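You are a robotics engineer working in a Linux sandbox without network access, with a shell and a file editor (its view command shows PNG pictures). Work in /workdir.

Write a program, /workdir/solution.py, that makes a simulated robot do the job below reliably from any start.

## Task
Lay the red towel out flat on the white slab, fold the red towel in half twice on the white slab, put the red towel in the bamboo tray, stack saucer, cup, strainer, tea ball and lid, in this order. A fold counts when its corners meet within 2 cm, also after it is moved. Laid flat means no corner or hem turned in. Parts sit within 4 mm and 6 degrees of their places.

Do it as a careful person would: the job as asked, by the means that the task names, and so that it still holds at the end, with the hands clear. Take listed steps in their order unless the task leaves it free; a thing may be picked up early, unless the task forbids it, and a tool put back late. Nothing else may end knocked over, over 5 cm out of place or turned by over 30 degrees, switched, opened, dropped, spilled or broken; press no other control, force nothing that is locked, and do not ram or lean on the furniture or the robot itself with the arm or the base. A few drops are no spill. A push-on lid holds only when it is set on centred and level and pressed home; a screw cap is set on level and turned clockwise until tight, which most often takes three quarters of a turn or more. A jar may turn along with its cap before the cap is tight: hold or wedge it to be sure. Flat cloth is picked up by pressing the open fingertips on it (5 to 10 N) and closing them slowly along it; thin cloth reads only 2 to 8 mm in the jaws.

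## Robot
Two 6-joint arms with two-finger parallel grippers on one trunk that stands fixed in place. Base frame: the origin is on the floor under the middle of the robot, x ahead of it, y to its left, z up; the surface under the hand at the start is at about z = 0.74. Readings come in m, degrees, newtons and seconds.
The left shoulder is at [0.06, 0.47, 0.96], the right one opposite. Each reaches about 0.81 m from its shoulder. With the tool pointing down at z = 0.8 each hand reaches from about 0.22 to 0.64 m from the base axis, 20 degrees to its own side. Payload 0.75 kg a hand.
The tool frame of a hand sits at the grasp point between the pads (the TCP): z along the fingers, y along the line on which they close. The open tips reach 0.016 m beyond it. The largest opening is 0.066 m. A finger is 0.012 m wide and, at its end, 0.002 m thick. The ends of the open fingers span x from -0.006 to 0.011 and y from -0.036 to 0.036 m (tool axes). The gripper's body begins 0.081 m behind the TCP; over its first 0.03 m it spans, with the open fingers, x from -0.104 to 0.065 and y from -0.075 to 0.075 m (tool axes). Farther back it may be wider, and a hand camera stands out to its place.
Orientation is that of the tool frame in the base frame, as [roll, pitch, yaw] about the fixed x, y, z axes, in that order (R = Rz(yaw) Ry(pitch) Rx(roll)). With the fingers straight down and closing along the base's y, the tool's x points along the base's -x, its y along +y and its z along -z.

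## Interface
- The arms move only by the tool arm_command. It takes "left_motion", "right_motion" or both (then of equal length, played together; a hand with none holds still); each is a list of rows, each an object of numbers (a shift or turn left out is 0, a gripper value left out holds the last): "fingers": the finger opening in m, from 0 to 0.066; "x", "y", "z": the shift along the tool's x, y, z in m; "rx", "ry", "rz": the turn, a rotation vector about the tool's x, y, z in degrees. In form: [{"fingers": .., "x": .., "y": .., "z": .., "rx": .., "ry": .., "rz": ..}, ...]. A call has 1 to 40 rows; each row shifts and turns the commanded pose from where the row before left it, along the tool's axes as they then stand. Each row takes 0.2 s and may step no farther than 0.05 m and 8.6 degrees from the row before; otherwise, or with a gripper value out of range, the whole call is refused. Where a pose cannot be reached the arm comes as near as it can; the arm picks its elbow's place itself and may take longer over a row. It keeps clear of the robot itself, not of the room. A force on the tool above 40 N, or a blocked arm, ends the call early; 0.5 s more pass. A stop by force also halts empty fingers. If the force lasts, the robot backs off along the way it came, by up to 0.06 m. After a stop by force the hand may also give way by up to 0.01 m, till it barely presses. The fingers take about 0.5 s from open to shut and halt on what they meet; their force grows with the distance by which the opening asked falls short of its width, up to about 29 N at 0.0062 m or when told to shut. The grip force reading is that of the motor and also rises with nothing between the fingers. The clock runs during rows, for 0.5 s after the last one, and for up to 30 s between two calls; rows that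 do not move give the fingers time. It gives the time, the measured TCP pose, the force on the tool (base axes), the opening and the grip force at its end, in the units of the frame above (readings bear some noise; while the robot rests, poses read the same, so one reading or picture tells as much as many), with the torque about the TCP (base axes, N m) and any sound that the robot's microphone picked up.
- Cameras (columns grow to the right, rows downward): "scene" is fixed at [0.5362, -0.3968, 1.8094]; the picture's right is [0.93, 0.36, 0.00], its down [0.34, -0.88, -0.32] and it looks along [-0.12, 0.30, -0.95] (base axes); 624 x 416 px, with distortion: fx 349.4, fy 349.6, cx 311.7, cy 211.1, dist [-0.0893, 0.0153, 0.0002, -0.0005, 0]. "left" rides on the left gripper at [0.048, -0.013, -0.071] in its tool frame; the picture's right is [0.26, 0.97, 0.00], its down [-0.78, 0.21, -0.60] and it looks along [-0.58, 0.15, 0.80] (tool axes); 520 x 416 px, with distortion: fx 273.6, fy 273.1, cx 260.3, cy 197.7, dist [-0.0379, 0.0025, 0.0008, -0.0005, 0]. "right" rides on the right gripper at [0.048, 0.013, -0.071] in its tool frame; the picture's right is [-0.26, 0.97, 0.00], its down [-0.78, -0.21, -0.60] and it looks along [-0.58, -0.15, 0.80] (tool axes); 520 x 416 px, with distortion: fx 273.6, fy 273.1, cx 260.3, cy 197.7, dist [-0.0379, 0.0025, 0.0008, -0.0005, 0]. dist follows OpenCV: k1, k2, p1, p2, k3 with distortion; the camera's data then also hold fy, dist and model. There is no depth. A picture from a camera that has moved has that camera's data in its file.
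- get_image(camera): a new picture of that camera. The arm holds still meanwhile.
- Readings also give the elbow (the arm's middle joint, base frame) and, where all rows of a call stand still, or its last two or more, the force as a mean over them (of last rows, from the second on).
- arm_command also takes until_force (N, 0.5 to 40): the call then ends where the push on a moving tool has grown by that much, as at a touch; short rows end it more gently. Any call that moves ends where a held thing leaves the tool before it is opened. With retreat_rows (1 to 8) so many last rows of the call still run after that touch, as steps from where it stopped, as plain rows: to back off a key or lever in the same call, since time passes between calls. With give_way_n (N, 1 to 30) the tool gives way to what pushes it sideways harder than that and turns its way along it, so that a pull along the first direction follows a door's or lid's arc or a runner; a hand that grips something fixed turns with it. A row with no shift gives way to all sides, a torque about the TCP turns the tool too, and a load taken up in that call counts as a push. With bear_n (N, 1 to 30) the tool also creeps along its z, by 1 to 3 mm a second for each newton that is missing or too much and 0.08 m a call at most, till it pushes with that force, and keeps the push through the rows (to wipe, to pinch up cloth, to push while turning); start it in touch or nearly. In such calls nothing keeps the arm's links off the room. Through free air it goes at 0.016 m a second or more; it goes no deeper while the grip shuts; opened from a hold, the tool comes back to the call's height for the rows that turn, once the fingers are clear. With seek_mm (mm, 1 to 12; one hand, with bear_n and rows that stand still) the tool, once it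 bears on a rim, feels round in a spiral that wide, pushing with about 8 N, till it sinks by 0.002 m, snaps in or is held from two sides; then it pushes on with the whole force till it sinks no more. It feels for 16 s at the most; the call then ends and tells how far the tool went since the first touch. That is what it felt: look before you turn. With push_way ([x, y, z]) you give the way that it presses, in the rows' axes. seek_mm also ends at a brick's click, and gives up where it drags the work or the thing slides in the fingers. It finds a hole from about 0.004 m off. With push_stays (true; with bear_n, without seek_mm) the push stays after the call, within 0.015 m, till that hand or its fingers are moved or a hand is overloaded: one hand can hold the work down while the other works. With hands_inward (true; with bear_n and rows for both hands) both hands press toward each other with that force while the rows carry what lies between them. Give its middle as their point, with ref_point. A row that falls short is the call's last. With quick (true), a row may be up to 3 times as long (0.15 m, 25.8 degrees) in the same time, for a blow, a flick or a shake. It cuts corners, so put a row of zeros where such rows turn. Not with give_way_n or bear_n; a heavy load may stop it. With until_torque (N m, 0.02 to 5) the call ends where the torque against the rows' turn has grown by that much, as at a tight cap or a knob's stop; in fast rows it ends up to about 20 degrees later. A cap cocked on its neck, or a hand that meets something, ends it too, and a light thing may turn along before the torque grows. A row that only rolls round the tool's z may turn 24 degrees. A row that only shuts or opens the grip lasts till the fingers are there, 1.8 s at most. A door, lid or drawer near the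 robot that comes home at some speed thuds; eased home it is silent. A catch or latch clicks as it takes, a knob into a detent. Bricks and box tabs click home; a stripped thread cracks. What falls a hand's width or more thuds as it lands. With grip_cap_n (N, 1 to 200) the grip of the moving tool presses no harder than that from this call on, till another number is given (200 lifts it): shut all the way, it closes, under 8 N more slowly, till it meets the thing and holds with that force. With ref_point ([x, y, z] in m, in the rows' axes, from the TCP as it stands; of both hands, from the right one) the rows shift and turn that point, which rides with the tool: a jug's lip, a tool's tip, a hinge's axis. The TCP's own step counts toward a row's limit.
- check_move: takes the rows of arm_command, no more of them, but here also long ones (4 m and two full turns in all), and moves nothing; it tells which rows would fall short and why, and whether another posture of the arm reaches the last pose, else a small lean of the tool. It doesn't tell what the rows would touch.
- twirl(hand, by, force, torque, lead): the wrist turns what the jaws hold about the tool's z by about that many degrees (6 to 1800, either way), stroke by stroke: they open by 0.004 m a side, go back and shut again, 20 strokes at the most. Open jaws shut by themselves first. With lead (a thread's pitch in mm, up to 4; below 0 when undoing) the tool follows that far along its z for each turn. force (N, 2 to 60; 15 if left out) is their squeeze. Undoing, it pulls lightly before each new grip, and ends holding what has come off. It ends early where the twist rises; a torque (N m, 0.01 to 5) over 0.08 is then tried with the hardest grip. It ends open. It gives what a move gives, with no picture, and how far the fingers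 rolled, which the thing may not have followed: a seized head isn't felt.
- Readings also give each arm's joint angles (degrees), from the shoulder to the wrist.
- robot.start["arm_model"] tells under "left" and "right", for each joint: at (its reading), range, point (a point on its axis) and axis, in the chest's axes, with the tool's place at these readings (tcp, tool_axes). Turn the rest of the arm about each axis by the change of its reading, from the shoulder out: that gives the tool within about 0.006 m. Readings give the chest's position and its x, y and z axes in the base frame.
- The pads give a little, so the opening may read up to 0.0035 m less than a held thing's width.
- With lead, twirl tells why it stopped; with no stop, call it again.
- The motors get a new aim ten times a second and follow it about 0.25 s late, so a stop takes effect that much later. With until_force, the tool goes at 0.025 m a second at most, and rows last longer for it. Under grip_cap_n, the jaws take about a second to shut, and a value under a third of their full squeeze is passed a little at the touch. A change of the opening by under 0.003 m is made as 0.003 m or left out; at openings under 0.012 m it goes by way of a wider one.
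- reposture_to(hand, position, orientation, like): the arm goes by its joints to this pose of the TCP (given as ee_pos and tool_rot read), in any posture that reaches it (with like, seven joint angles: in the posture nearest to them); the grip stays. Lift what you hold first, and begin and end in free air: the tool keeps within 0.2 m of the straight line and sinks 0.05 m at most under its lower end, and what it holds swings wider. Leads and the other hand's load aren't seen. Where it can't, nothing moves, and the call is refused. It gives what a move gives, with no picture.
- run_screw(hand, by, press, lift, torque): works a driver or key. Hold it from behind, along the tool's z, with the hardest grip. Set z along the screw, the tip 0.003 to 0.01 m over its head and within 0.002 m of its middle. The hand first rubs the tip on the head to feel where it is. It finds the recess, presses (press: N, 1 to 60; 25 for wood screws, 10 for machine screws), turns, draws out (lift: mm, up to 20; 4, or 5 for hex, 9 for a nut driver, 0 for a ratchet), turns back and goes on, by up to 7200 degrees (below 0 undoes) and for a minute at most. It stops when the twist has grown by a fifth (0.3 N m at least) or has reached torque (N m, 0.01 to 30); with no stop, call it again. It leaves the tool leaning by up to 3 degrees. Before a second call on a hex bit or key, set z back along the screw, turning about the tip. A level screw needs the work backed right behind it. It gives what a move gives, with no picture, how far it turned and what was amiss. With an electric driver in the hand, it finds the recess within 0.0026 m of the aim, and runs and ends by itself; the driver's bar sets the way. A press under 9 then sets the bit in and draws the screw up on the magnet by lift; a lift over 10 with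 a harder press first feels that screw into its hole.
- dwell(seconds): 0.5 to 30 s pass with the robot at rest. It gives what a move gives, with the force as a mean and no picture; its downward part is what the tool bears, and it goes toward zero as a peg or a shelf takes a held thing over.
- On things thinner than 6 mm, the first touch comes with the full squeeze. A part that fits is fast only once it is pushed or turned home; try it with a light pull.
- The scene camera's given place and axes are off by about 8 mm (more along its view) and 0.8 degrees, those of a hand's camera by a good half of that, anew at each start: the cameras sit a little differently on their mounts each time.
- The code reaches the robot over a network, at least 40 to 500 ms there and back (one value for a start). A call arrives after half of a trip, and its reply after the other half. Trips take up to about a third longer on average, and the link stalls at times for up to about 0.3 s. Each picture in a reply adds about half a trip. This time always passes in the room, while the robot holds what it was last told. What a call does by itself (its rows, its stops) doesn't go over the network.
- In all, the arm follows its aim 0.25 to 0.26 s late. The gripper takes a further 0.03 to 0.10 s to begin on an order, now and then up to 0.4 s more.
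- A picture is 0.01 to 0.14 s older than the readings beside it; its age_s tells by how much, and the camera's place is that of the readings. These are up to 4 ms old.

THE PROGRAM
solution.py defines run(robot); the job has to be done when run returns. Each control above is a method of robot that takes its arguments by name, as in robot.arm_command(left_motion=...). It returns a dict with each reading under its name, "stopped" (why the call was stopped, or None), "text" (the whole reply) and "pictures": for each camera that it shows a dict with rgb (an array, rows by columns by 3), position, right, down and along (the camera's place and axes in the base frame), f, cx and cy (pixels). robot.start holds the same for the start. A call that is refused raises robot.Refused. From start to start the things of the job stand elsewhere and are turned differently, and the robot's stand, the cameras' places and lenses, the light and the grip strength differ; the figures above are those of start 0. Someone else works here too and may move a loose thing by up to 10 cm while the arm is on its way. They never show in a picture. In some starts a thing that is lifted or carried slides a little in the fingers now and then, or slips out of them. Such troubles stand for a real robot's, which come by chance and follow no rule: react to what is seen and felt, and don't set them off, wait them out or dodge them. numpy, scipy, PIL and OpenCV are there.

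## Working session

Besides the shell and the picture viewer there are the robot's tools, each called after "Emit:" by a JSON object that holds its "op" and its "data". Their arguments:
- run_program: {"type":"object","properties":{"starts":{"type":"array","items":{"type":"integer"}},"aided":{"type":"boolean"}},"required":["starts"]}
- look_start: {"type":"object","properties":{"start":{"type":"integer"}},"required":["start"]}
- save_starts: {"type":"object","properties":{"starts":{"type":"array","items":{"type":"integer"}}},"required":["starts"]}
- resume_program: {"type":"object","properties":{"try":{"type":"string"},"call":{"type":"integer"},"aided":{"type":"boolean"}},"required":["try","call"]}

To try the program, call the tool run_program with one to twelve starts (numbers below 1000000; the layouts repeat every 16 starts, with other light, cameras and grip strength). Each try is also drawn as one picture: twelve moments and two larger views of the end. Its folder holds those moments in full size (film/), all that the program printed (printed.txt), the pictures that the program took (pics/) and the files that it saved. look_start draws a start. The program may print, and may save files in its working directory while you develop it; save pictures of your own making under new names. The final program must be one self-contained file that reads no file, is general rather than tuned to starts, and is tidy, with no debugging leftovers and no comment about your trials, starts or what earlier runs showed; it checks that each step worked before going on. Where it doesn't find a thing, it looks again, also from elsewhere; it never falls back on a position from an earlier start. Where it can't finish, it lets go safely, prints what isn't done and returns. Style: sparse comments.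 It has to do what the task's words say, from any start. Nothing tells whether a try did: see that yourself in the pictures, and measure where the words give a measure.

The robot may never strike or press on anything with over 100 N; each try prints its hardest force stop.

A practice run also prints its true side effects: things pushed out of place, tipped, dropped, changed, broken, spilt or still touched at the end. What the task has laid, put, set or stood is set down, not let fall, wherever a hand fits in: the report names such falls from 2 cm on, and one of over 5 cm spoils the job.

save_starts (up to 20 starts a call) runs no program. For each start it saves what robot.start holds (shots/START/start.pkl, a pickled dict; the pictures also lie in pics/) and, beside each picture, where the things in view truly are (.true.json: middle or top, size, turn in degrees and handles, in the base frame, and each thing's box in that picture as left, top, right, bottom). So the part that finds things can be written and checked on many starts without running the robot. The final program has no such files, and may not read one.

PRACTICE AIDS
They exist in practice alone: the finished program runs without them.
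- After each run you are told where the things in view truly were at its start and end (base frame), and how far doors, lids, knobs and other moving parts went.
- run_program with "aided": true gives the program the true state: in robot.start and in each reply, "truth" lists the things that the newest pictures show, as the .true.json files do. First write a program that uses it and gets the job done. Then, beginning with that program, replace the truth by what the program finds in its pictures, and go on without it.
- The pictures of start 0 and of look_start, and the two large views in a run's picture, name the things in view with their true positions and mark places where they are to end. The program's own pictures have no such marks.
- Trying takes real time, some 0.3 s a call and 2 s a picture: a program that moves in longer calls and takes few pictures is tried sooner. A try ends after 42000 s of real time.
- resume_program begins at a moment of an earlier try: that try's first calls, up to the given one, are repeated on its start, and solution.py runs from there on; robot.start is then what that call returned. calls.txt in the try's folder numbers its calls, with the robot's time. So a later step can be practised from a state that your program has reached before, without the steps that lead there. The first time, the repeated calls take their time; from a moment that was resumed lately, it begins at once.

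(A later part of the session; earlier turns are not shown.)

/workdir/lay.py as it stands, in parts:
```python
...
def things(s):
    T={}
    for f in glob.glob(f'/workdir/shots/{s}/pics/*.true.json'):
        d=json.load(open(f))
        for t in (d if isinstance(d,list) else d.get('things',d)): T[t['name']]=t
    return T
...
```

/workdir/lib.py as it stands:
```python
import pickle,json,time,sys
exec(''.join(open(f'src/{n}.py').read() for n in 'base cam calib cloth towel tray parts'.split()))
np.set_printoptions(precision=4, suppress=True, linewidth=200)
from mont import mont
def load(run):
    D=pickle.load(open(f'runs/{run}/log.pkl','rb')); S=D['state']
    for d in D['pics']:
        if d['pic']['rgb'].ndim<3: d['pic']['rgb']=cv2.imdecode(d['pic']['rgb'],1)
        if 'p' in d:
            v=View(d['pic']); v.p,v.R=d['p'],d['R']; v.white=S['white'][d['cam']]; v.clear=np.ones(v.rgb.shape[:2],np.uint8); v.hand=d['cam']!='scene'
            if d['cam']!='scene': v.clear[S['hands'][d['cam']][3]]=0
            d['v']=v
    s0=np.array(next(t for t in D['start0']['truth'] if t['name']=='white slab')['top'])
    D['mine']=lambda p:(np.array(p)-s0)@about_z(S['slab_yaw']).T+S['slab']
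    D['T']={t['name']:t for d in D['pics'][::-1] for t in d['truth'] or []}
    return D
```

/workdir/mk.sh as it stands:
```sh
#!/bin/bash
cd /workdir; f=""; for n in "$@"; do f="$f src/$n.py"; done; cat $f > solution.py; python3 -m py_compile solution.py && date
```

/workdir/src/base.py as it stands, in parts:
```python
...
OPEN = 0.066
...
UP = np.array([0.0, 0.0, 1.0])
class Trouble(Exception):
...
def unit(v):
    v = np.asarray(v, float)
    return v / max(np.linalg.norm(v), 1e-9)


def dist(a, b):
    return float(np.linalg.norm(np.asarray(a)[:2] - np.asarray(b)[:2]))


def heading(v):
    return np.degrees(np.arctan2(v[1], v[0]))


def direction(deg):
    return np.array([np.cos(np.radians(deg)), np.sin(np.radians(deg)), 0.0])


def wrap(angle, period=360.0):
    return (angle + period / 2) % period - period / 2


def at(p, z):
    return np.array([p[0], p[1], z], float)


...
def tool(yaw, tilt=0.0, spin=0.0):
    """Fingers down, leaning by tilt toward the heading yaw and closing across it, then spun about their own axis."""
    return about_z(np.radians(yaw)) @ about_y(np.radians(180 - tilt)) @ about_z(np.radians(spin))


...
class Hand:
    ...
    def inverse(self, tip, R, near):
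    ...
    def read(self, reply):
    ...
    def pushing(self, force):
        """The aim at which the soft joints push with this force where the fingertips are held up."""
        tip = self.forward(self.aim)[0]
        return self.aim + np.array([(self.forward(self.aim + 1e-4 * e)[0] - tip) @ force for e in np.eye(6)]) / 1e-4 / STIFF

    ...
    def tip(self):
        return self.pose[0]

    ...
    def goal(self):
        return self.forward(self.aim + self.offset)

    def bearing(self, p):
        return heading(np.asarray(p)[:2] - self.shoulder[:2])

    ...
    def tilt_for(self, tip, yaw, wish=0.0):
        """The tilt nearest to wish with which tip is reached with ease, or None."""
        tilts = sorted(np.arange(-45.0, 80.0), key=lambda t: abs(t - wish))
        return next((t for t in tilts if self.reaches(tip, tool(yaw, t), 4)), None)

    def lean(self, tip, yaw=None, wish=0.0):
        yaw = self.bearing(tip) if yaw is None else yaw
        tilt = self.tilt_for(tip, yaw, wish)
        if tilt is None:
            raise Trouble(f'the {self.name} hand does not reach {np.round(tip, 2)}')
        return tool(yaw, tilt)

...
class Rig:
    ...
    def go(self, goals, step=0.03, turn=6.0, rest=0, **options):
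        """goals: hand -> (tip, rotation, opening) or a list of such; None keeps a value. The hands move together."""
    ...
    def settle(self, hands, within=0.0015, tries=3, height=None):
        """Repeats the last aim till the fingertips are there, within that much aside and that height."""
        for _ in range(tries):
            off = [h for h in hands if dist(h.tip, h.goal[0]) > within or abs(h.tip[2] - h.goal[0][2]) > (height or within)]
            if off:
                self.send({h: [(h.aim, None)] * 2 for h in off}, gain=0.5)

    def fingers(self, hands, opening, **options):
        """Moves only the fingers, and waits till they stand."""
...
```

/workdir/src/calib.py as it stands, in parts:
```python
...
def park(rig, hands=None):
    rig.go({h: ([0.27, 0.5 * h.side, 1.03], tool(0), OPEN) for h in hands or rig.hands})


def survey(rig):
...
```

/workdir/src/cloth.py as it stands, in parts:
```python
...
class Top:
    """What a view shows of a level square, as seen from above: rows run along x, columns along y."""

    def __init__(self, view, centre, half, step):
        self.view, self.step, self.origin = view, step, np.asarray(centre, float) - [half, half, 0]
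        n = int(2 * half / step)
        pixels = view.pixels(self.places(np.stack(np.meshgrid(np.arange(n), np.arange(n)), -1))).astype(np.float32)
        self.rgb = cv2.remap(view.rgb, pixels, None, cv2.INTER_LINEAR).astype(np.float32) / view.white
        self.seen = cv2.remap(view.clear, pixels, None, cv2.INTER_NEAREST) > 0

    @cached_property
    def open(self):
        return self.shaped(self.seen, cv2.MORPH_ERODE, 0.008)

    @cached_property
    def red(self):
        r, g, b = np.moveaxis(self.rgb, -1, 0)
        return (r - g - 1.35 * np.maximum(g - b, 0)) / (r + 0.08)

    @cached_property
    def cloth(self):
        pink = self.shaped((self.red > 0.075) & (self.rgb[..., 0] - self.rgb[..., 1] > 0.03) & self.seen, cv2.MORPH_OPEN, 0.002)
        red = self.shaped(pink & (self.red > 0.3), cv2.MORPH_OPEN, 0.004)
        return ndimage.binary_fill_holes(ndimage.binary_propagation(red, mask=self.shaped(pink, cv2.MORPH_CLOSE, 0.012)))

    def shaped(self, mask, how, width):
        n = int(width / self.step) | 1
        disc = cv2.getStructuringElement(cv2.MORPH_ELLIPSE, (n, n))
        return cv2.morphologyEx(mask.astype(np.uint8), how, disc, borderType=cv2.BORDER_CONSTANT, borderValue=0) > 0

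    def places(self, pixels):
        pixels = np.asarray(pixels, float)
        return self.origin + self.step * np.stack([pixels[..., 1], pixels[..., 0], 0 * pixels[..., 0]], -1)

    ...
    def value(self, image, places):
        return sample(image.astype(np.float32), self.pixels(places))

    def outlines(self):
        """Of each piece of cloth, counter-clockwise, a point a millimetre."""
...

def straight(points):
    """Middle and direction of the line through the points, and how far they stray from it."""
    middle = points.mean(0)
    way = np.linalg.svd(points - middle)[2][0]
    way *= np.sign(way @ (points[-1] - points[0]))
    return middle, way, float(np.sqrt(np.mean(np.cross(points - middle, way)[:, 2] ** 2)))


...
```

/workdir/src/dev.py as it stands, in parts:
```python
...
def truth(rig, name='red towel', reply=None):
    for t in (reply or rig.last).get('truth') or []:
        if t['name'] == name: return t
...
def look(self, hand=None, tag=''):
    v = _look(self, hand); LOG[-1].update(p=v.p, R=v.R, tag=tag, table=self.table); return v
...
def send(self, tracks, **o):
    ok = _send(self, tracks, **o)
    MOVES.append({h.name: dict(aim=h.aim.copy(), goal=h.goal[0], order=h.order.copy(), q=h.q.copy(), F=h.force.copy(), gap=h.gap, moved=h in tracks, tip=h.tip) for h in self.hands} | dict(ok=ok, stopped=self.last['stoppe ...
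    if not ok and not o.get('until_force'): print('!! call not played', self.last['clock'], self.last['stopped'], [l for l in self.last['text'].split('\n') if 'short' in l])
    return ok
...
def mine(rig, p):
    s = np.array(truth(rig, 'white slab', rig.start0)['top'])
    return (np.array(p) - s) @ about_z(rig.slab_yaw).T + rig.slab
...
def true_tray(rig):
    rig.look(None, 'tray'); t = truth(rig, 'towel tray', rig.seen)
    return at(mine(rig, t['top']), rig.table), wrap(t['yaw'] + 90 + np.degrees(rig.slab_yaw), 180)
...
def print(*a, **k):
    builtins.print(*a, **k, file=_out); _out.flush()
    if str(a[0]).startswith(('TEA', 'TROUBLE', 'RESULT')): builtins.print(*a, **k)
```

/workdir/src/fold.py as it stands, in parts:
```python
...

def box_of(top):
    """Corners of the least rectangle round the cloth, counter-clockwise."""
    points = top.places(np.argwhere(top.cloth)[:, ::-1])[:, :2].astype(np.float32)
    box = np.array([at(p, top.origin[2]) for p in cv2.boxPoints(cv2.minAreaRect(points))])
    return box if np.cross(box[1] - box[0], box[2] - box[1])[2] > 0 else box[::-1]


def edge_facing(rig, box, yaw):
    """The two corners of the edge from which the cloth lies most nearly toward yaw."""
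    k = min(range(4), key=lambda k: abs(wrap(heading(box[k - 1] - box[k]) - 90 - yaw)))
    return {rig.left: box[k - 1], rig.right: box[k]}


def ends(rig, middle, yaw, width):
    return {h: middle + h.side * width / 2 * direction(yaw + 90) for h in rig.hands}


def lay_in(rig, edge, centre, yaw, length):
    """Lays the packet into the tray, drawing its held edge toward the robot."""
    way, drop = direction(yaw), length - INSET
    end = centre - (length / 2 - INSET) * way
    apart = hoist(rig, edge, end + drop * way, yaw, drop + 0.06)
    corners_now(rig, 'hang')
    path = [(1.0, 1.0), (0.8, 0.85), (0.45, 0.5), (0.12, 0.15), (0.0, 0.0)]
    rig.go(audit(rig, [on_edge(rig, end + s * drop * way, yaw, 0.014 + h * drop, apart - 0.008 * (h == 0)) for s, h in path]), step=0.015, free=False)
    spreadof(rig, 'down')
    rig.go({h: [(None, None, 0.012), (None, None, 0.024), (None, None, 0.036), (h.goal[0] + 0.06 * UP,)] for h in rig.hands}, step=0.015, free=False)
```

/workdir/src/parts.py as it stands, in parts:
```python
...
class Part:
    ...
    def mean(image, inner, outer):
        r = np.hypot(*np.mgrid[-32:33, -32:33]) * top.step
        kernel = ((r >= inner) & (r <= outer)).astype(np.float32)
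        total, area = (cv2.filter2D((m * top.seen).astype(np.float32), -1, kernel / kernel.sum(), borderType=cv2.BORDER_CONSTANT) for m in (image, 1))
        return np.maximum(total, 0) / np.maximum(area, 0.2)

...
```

View /workdir/v/m.png

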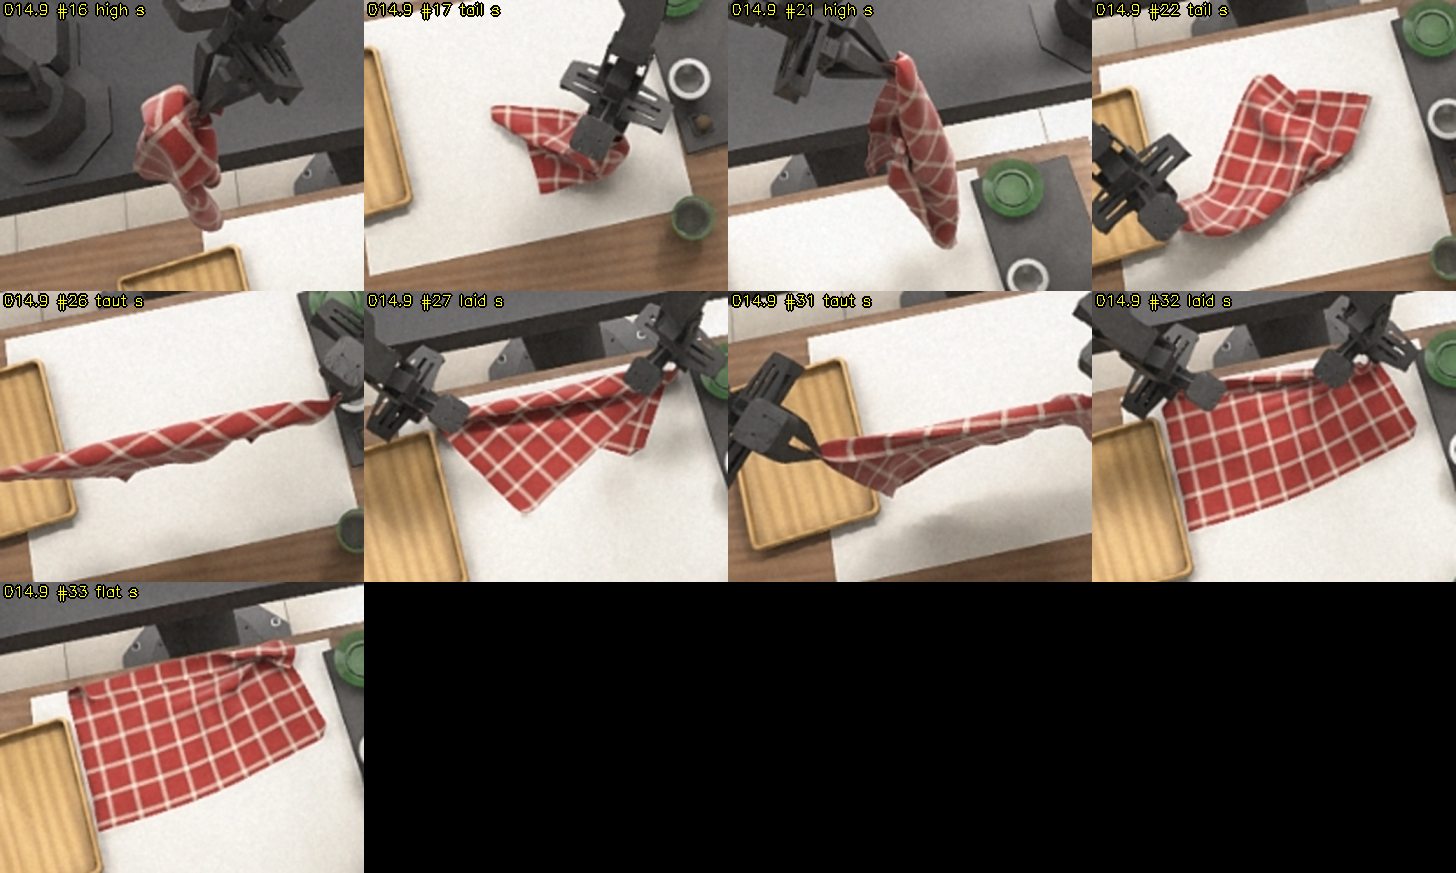

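```bash
cd /workdir && mkdir -p old && cp src/towel.py old/towel_v1.py && cp src/tray.py old/tray_v1.py && cp src/fold.py old/fold_v1.py && cp src/cloth.py old/cloth_v1.py && grep -n "board_in\|on_board\|find_box\|straight(" src/parts.py src/tea.py | head; 
cat > src/tray.py <<'E'


# ---------------------------------------------------------------- the tray

TRAY, WALL = (0.26, 0.2), 0.007


def find_box(top, mask, size):
    """Centre and heading of the rectangle of this size that mask fills best, and how well (1 at most)."""
    n = len(mask)
    inner = tuple(int(round(s / top.step)) | 1 for s in size[::-1])
    outer = tuple(s + 2 * int(0.012 / top.step) for s in inner)
    best = (-1.0, None, 0.0)
    for steps in (np.arange(-88.0, 90, 4), np.arange(-3, 3.1, 0.5)):
        for yaw in best[2] + steps:
            M = cv2.getRotationMatrix2D((n / 2, n / 2), -yaw, 1)
            level = cv2.warpAffine(mask.astype(np.float32), M, (n, n))
            a, b = (cv2.boxFilter(level, -1, k, normalize=False, borderType=cv2.BORDER_CONSTANT) for k in (inner, outer))
            score = a / np.prod(inner) - 0.5 * (b - a) / (np.prod(outer) - np.prod(inner))
            if score.max() > best[0]:
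                spot = np.argwhere(score > score.max() - 0.005).mean(0)
                best = (score.max(), top.places(cv2.invertAffineTransform(M) @ [spot[1], spot[0], 1]), yaw)
    return best[1], wrap(best[2], 180), best[0]


def tray_in(view, around):
    top = Top(view, around + 0.018 * UP, 0.4, 0.003)
    r, g, b = np.moveaxis(cv2.GaussianBlur(top.rgb, (0, 0), 1), -1, 0)
    bamboo = top.seen & (g - b > 1.02 * (r - g)) & (g - b > 0.15 * g) & (r > 0.98 * g) & (r > 0.3)
    filled = ndimage.binary_fill_holes(top.shaped(bamboo | top.cloth, cv2.MORPH_CLOSE, 0.012))
    filled &= ndimage.distance_transform_edt(~top.shaped(bamboo, cv2.MORPH_OPEN, 0.009)) * top.step < 0.09
    centre, yaw, fit = find_box(top, np.where(top.seen, filled * (1 - 0.3 * top.cloth), 0.4), TRAY)
    print('   tray', centre, yaw, round(fit, 2))
    return (at(centre, around[2]), yaw) if fit > 0.55 else None


def find_tray(rig):
    """Centre of the tray and heading of its long side."""
    h, beside = rig.right, rig.slab - [0, 0.38, 0]
    rough = tray_in(rig.look(), beside)
    spots = [rough[0]] * bool(rough) if rough else []
    spots += [beside, beside + [0.1, -0.12, 0], beside + [0, 0.15, 0]]
    for _ in range(6):
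        spot = spots.pop(0)
        rig.go({h: (*carry(h, spot + [-0.08, 0, 0.33], 0, 0), OPEN)}, rest=1)
        found = tray_in(rig.look(h, 'tray'), spot)
        if found and dist(found[0], spot) < 0.04:
            return found
        spots = [found[0]] + spots if found else spots + [spot]
    raise Trouble('the tray was not found')


def slide_tray(rig, goal, within):
    """Draws the tray by the middle of its right rim to goal (centre, heading). Gives where it took it from."""
    h, first = rig.right, None
    for _ in range(5):
        now = find_tray(rig)
        if dist(now[0], goal[0]) < within and abs(now[1] - goal[1]) < 6:
            return first or now
        (p, R), (p2, R2) = [(c - (TRAY[1] - WALL) / 2 * direction(yaw + 90) + 0.011 * UP, tool(yaw)) for c, yaw in (now, goal)]
        rig.go({h: [(p + 0.1 * UP, R, 0.036), (p + 0.03 * UP,)]})
        rig.settle([h], 0.003)
        rig.go({h: (p,)}, step=0.012, free=False)
        rig.fingers([h], 0)
        if 0.003 < h.gap < 0.012:
            first = first or now
            rig.go({h: (p2 + 0.002 * UP, R2)}, step=0.02, turn=4, free=False)
        rig.fingers([h], 0.024)
        rig.go({h: (h.goal[0] + 0.1 * UP,)})
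    raise Trouble('the tray could not be moved')
E
python3 - <<'E'
s=open('/workdir/src/tray.py').read()
s=s.replace("""    spots = [rough[0]] * bool(rough) if rough else []
    spots += [beside, beside + [0.1, -0.12, 0], beside + [0, 0.15, 0]]
""","""    spots = [rough[0] if rough else beside, beside + [0.1, -0.12, 0], beside + [0, 0.15, 0]]
""")
open('/workdir/src/tray.py','w').write(s)
s=open('/workdir/src/cloth.py').read()
s=s[:s.index('def straight(points)')]
s=s.replace('''    def shaped(self''','''    @cached_property
    def points(self):
        return self.places(np.argwhere(self.cloth)[:, ::-1])

    @cached_property
    def rim(self):
        """Points of the cloth's outline where it is in plain view."""
        return np.concatenate([line[self.value(self.open, line) > 0.99] for line in self.outlines()] + [np.zeros((0, 3))])

    def shaped(self''')
s+='''def box_of(top):
    """Corners of the least rectangle round the cloth, counter-clockwise."""
    box = np.array([at(p, top.origin[2]) for p in cv2.boxPoints(cv2.minAreaRect(top.points[:, :2].astype(np.float32)))])
    return box if np.cross(box[1] - box[0], box[2] - box[1])[2] > 0 else box[::-1]


def fit_corner(top, guess, yaw, side, reach=0.1):
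    """The right angle near guess at the left (side 1) or right end of an edge from which the cloth lies toward about yaw.

    Gives its point, that heading, and how much of its legs is seen."""
    spots = top.rim[np.linalg.norm(top.rim - guess, axis=1) < 0.2] - guess
    steps = np.arange(-0.06, 0.06, 0.001)
    best = (0.0, guess, yaw)
    for a in yaw + np.arange(-26, 27, 2):
        axes = np.array([direction(a), direction(a - 90 * side)])
        s, t = (spots @ axes.T).T
        ds, dt = s - steps[:, None], t - steps[:, None]
        near = [np.clip(1 - np.abs(d) / 0.003, 0, 1) for d in (ds, dt)]
        rear, flank = near[0] @ between(dt, 0, reach).T, between(ds, 0, 0.045) @ near[1].T
        beyond = between(ds, -0.03, -0.004) @ between(dt, -0.02, 0.04).T + between(ds, -0.004, 0.03) @ between(dt, -0.02, -0.004).T
        score = np.sqrt(rear * flank) - 0.5 * beyond
        i, j = np.unravel_index(score.argmax(), score.shape)
        if score[i, j] > best[0]:
            best = (score[i, j], at(guess + np.array([steps[i], steps[j]]) @ axes, guess[2]), a)
    return best[1], best[2], best[0]


def between(values, low, high):
    return ((values > low) & (values < high)).astype(float)
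'''
open('/workdir/src/cloth.py','w').write(s)
E
cat > src/towel.py <<'E'


# ---------------------------------------------------------------- handling the towel

LONG, SHORT = 0.39, 0.27
BITE = 0.022        # how far inside a corner the fingers close


def holds(h):
    return 0.0007 < h.gap < 0.016


def other(rig, h):
    return rig.right if h is rig.left else rig.left


def carry(h, p, tilt=0.0, yaw=None):
    p = np.array(p, float)
    return p, h.lean(p, yaw, tilt)


def draw(rig, path, **options):
    """Moves hands that hold the towel through these poses. Raises Slip if one loses it."""
    for _ in range(3):
        played = rig.go({h: [poses[h] for poses in path] for h in path[0]}, **options)
        if not all(holds(h) for h in path[0]):
            print('   SLIP', [(h.gap, h.tip) for h in path[0]])
            raise Slip
        if played:
            break
        path = path[int(np.argmin([sum(np.linalg.norm(h.tip - poses[h][0]) for h in poses) for poses in path])):]


def overview(rig, tag=''):
    top = Top(rig.look(None, tag), rig.slab + [0, -0.1, 0.001], 0.56, 0.002)
    if not top.cloth.any():
        raise Trouble('the towel was not found')
    tell(rig, tag)
    return top


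def hover(rig, spots, height=0.12):
    """Close views of these spots."""
    rig.go({h: (*carry(h, at(p, rig.table + height)), OPEN) for h, p in spots.items()})
    return {h: Top(rig.look(h, 'hover'), at(p, rig.table + 0.001), 0.15, 0.001) for h, p in spots.items()}


def pinch(rig, poses, width=OPEN, force=1.0):
    """Gathers the cloth with the fingertips on the table, and eases off to shut them."""
    rig.go({h: [(p + 0.05 * UP, R, width), (p + 0.012 * UP, R)] for h, (p, R) in poses.items()})
    rig.settle(poses, 0.002)
    rig.go({h: (p - 0.002 * UP, R) for h, (p, R) in poses.items()}, step=0.005, free=False)
    down = {h: h.aim for h in poses}
    e1 = {h: h.tip - poses[h][0] for h in poses}
    for _ in range(3):
        rows = int(max(h.gap for h in poses) / 0.009) + 1
        if rig.send({h: [(h.pushing(-force * UP), w) for w in [None, *np.linspace(h.gap, 0.014, rows + 1)[1:]]] for h in poses}, free=False):
            break
    for _ in range(3):
        if rig.send({h: [(down[h], 0)] * 2 for h in poses}, free=False):
            break
    for h in poses: print('  pinch', h.name, poses[h][0][:2], 'tilt %.0f' % np.degrees(np.arccos(-poses[h][1][2, 2])), 'down', (e1[h] * 1000).round(1), 'shut', ((h.tip - poses[h][0]) * 1000).round(1), 'gap', h.gap, 't', rig.last['clock'])
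    return all(holds(h) for h in poses)


def let_go(rig, hands):
    rig.go({h: [(None, None, max(h.gap, 0.015)), (None, None, max(h.gap, 0.03)), (h.tip + 0.05 * UP,),
                (*carry(h, at(h.tip, max(h.tip[2] + 0.05, rig.table + 0.12))), OPEN)] for h in hands}, step=0.02)


# ---------------------------------------------------------------- laying the towel flat

def lane(rig):
    """Where the middle between the hands keeps clear of the tea things."""
    return min(rig.slab[1] - 0.04, 0.0)


def nearest_x(rig):
    return max(rig.slab[0] - 0.2, 0.245)


def end_of(rig, top, way):
    """The cloth's farthest point that way with room for a hand, and the way into the cloth from there."""
    cloth = top.points
    free = cloth[(cloth[:, 0] > nearest_x(rig) - 0.015) & (cloth[:, 1] < rig.slab[1] + 0.2)]
    if not len(free):
        raise Slip
    point = free[np.argmax(free @ way)]
    return point, unit(cloth[np.linalg.norm(cloth - point, axis=1) < 0.045].mean(0) - point)


def straddling(rig, h, p, inward):
    """A pose with the fingertips level, on both sides of the line from p inward as nearly as the arm can."""
    p = at(p, rig.table)
    off = wrap(heading(inward) - h.bearing(p), 180)
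    for share in np.linspace(1, 0, 10):
        yaw = h.bearing(p) + share * off
        tilt = h.tilt_for(p, yaw)
        if tilt is not None and (abs(tilt) <= 20 or share == 0):
            return p, tool(yaw, tilt)
    raise Trouble(f'the {h.name} hand does not reach the towel')


def take_end(rig, h, top, way):
    """Grips the cloth at its farthest point that way."""
    guess = end_of(rig, top, way)[0]
    for bite in (BITE, BITE + 0.01, BITE + 0.02):
        for _ in range(3):
            point, inward = end_of(rig, hover(rig, {h: guess})[h], way)
            guess, moved = point, dist(point, guess)
            if moved < 0.03:
                break
        if pinch(rig, {h: straddling(rig, h, point + bite * inward, inward)}):
            return
        let_go(rig, [h])
    raise Slip


def trail(rig, h, length):
    """Lets the towel hang out from the hand, and lays its tail toward the other arm. Gives the way of the tail."""
    near = np.array([nearest_x(rig) + 0.06, h.side * max(h.side * lane(rig) - 0.12, -0.12), rig.table])
    far = np.array([near[0] + 0.21, min(near[1] + h.side * 0.27, rig.slab[1] + 0.14), rig.table])
    way = unit(near - far)
    draw(rig, [{h: carry(h, p, tilt)} for p, tilt in ((at(h.tip, max(h.tip[2], rig.table + 0.15)), 15),
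                                                      (at((h.tip + near) / 2, rig.table + 0.42), 35), (near + 0.47 * UP, 45))], rest=3)
    draw(rig, [{h: carry(h, p, tilt)} for p, tilt in ((near + length * UP, 40), (near - 0.1 * way + (length - 0.06) * UP, 35),
                                                      (far + 0.1 * UP, 20))], step=0.025)
    return way


def abreast(rig, x, y, height, width, tilt=0.0, yaw=50.0):
    return {h: carry(h, [x, y + h.side * width / 2, rig.table + height], tilt, -yaw * h.side) for h in rig.hands}


def spread(rig, least, most, drop):
    """Stretches the towel between the hands, and lays it down while drawing it toward the robot."""
    x, y = nearest_x(rig) + 0.015, lane(rig)
    draw(rig, [{h: carry(h, at(h.tip, rig.table + 0.14), 10) for h in rig.hands}, abreast(rig, x + 0.26, y, drop + 0.06, least, 35)], step=0.025)
    for width in np.arange(least + 0.02, most + 0.03, 0.02):
        draw(rig, [abreast(rig, x + 0.26, y, drop + 0.06, width, 35)], step=0.006, free=False)
        if width - dist(rig.left.tip, rig.right.tip) > 0.014:
            break
    width = dist(rig.left.tip, rig.right.tip) - 0.01
    print('  taut %.3f' % (width + 0.01))
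    draw(rig, [abreast(rig, x + ahead, y, height, width, tilt) for ahead, height, tilt in
               ((0.3, drop + 0.02, 35), (0.22, drop - 0.05, 30), (0.06, 0.05, 10), (0, 0.015, 0))], step=0.02)


def peak_way(h):
    return unit([1.0, 0.6 * h.side, 0])


def upper_peak(rig, top):
    """Held by its diagonal the towel lies in two peaks. Gives the hand on the upper one's side, told by the stripes."""
    middle = at((rig.left.tip + rig.right.tip) / 2, top.origin[2])
    grain, clear = top.grain(middle + np.mgrid[0.05:0.125:0.002, -0.045:0.045:0.002, 0:1].reshape(3, -1).T)
    off = {h: abs(wrap(grain - heading(end_of(rig, top, peak_way(h))[0] - other(rig, h).tip), 90)) for h in rig.hands}
    print('  peaks grain %.0f clear %.2f' % (grain, clear), np.round(list(off.values())))
    return min(off, key=off.get)


def take_corner(rig, top):
    """Hung up by any point, the towel has a corner lowest. Gives the hand that took it."""
    way = unit([-1.0, -0.2, 0])
    point = end_of(rig, top, way)[0]
    h = min(rig.hands, key=lambda h: dist(h.shoulder, point))
    take_end(rig, h, top, way)
    way = trail(rig, h, 0.3)
    draw(rig, [{h: carry(h, at(h.tip, rig.table + 0.02))}])
    let_go(rig, [h])
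    park(rig, [h])
    take_end(rig, other(rig, h), overview(rig, 'tail'), way)
    return other(rig, h)


def unfold(rig, h):
    """From a corner in this hand to a towel that lies nearly flat."""
    way = trail(rig, h, 0.41)
    take_end(rig, other(rig, h), overview(rig, 'tail'), way)
    spread(rig, 0.33, np.hypot(LONG, SHORT), 0.21)
    top = overview(rig, 'diagonal')
    h = upper_peak(rig, top)
    let_go(rig, [h])
    take_end(rig, h, top, peak_way(h))
    spread(rig, 0.29, LONG, SHORT)
    let_go(rig, rig.hands)


def corners_of(top):
    """The outline's four corners in turn, from the far left one: point, heading into the cloth, and how much of the tip is missing."""
    box = box_of(top)
    yaw = wrap(heading(box[1] - box[0]), 90)
    found = []
    for turn, side in ((180, -1), (0, 1), (0, -1), (180, 1)):
        guess = top.points[np.argmin(top.points @ direction(yaw + turn - 45 * side))]
        point, inward, _ = fit_corner(top, guess, yaw + turn, side)
        found.append((point, inward, np.linalg.norm(top.points - point, axis=1).min()))
    return [np.array(k) for k in zip(*found)]


def relay(rig, ends):
    """Takes the far edge by two small pleats, lays the towel down anew away from the robot, and smooths the pleats out."""
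    tops = hover(rig, {h: p - [0.03, 0.02 * h.side, 0] for h, p in ends.items()})
    poses = {}
    for h in rig.hands:
        point, inward, score = fit_corner(tops[h], ends[h], heading(ends[rig.left] - ends[rig.right]) + 90, -h.side)
        print('   far corner', point, inward, round(score))
        p = at(point + 0.042 * direction(inward + 90 * h.side) + 0.012 * direction(inward), rig.table)
        poses[h] = carry(h, p, 0, wrap(inward, 180))
    if not pinch(rig, poses, 0.06, 5):
        return let_go(rig, rig.hands)
    x, y = nearest_x(rig) + SHORT + 0.008, np.clip(0, rig.slab[1] - 0.035, rig.slab[1] - 0.01)

    def pose(back, height, width):
        return abreast(rig, x - back, y, height, width, 0, 0)

    width = dist(rig.left.tip, rig.right.tip)
    draw(rig, [pose(0.12, 0.15, width - 0.03), pose(0.22, 0.3, width - 0.03)], step=0.025)
    draw(rig, [pose(0.22, 0.3, width + 0.005)], step=0.006, free=False)
    print('   relay width', width, dist(rig.left.tip, rig.right.tip))
    width = dist(rig.left.tip, rig.right.tip) - 0.002
    draw(rig, [pose(0.26, 0.25, width), pose(0.18, 0.19, width), pose(0.04, 0.04, width), pose(0, 0.012, width)], step=0.02)
    rig.go(pose(0, -0.002, width), step=0.007, free=False)
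    tracks = {h: [] for h in rig.hands}
    for h in rig.hands:
        p, R = h.goal
        for gap in np.linspace(0, 0.064, 9):
            h.aim = h.inverse(p + [0, h.side * gap / 2, 0], R, h.aim + h.offset) - h.offset
            tracks[h].append((h.pushing(-3 * UP), gap))
    rig.send(tracks, free=False)
    let_go(rig, rig.hands)


def flatten(rig):
    relaid = 0
    for _ in range(8):
        try:
            held = [h for h in rig.hands if holds(h)][:1]
            free = [h for h in rig.hands if h not in held]
            if any(h.gap < 0.06 for h in free):
                let_go(rig, free)
            park(rig, free)
            if not held:
                top = overview(rig, 'state')
                points, _, ears = corners_of(top)
                area = len(top.points) * top.step ** 2 / (LONG * SHORT)
                sides = np.linalg.norm(points - np.roll(points, 1, 0), axis=1)
                print('  area %.3f' % area, 'ears', (ears * 1000).round(1), 'sides', sides.round(3))
                if area > 0.94 and ears.max() < 0.0085 and np.abs(sides - [LONG, SHORT] * 2).max() < 0.02:
                    return points
                if area > 0.55 and 0.3 < sides[0] < 0.42 and relaid < 3:
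                    relaid += 1
                    relay(rig, {rig.left: points[0], rig.right: points[3]})
                    continue
            relaid = 0
            unfold(rig, held[0] if held else take_corner(rig, top))
        except Slip:
            pass
    raise Trouble('the towel does not lie flat')
E
cat >> src/dev.py <<'E'
def tell(rig, tag):
    t = truth(rig, reply=rig.seen)
    if t: print('  [%s t=%.0f]' % (tag, rig.last['clock']), ((mine(rig, t['own_corners']) - rig.table * UP) * 1000).round().astype(int).tolist(), 'open', t['lies_open'], 'top', t['top_z'])
    return t
E
cat > src/e40.py <<'E'

def job(rig):
    survey(rig); park(rig)
    home = slide_tray(rig, (np.array([nearest_x(rig) + 0.182, min(-0.45, rig.slab[1] - 0.43), rig.table]), 0.0), 0.02)
    print('home', home, 'now', true_tray(rig))
    flatten(rig)
    t = truth(rig, reply=rig.seen); print('RESULT flat', t['lies_open'], t['top_z'], rig.last['clock'])
E
./mk.sh base cam calib cloth dev towel tray e40
cat > t10.py <<'E'
exec(open('lib.py').read())
for r,tag in (('019_start9','flat'),('014_start9','flat'),('014_start0','flat'),('014_start5','flat')):
    D=load(r);S=D['state']
    for d in D['pics']:
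        if d['cam']=='scene' and d['tag']==tag:
            t0=time.time()
            top=Top(d['v'],S['slab']+[0,-0.1,0.001],0.56,0.002)
            p,i,e=corners_of(top);print(r,p[:,:2].round(3).tolist(),i,e*1000,len(top.points)*4e-6/LONG/SHORT,time.time()-t0)
            print(tray_in(d['v'],S['slab']-[0,0.38,0]),D['mine'](D['T']['towel tray']['top']),time.time()-t0)
E
python3 t10.py
```

```text
src/parts.py:165:def on_board(view, foot):
src/tea.py:162:            levels = [rig.table + BOARD_TOP * on_board(view, part.foot)]
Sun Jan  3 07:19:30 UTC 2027
019_start9 [[0.552, 0.204], [0.287, 0.213], [0.284, -0.182], [0.551, -0.188]] [180.  -2.   0. 182.] [2.8284 6.9223 4.4721 2.2361] 1.0030389363722696 0.14062952995300293
   tray [ 0.4362 -0.3049  0.7572] 3.0 0.91
(array([ 0.4362, -0.3049,  0.7392]), np.float64(3.0)) [ 0.4377 -0.2946  0.7452] 0.1856238842010498
014_start9 [[0.406, 0.203], [0.226, 0.17], [0.246, -0.208], [0.491, -0.185]] [198.1886   6.1886   4.1886 186.1886] [12.9426 10.9889  5.344   1.2252] 0.8260588793922126 0.1221458911895752
   tray [ 0.4394 -0.2957  0.7572] 6.0 0.86
(array([ 0.4394, -0.2957,  0.7392]), np.float64(6.0)) [ 0.4377 -0.2946  0.7452] 0.1654496192932129
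014_start0 [[0.32, 0.237], [0.254, 0.199], [0.257, -0.208], [0.514, -0.107]] [224.556   2.556  16.556 200.556] [19.6663  0.1262  3.6056 14.9661] 0.730332383665717 0.1116030216217041
   tray [ 0.4713 -0.361   0.7585] -13.5 0.94
(array([ 0.4713, -0.361 ,  0.7405]), np.float64(-13.5)) [ 0.4699 -0.3588  0.7465] 0.15695977210998535
014_start5 [[0.531, 0.092], [0.316, 0.215], [0.287, -0.217], [0.461, -0.115]] [152.727 -27.273  -7.273 172.727] [ 7.2801 11.186   5.0046 23.8459] 0.5692687559354225 0.11889433860778809
   tray [ 0.4352 -0.3296  0.7582] -4.5 0.94
(array([ 0.4352, -0.3296,  0.7402]), np.float64(-4.5)) [ 0.434  -0.3258  0.7462] 0.1633923053741455
```

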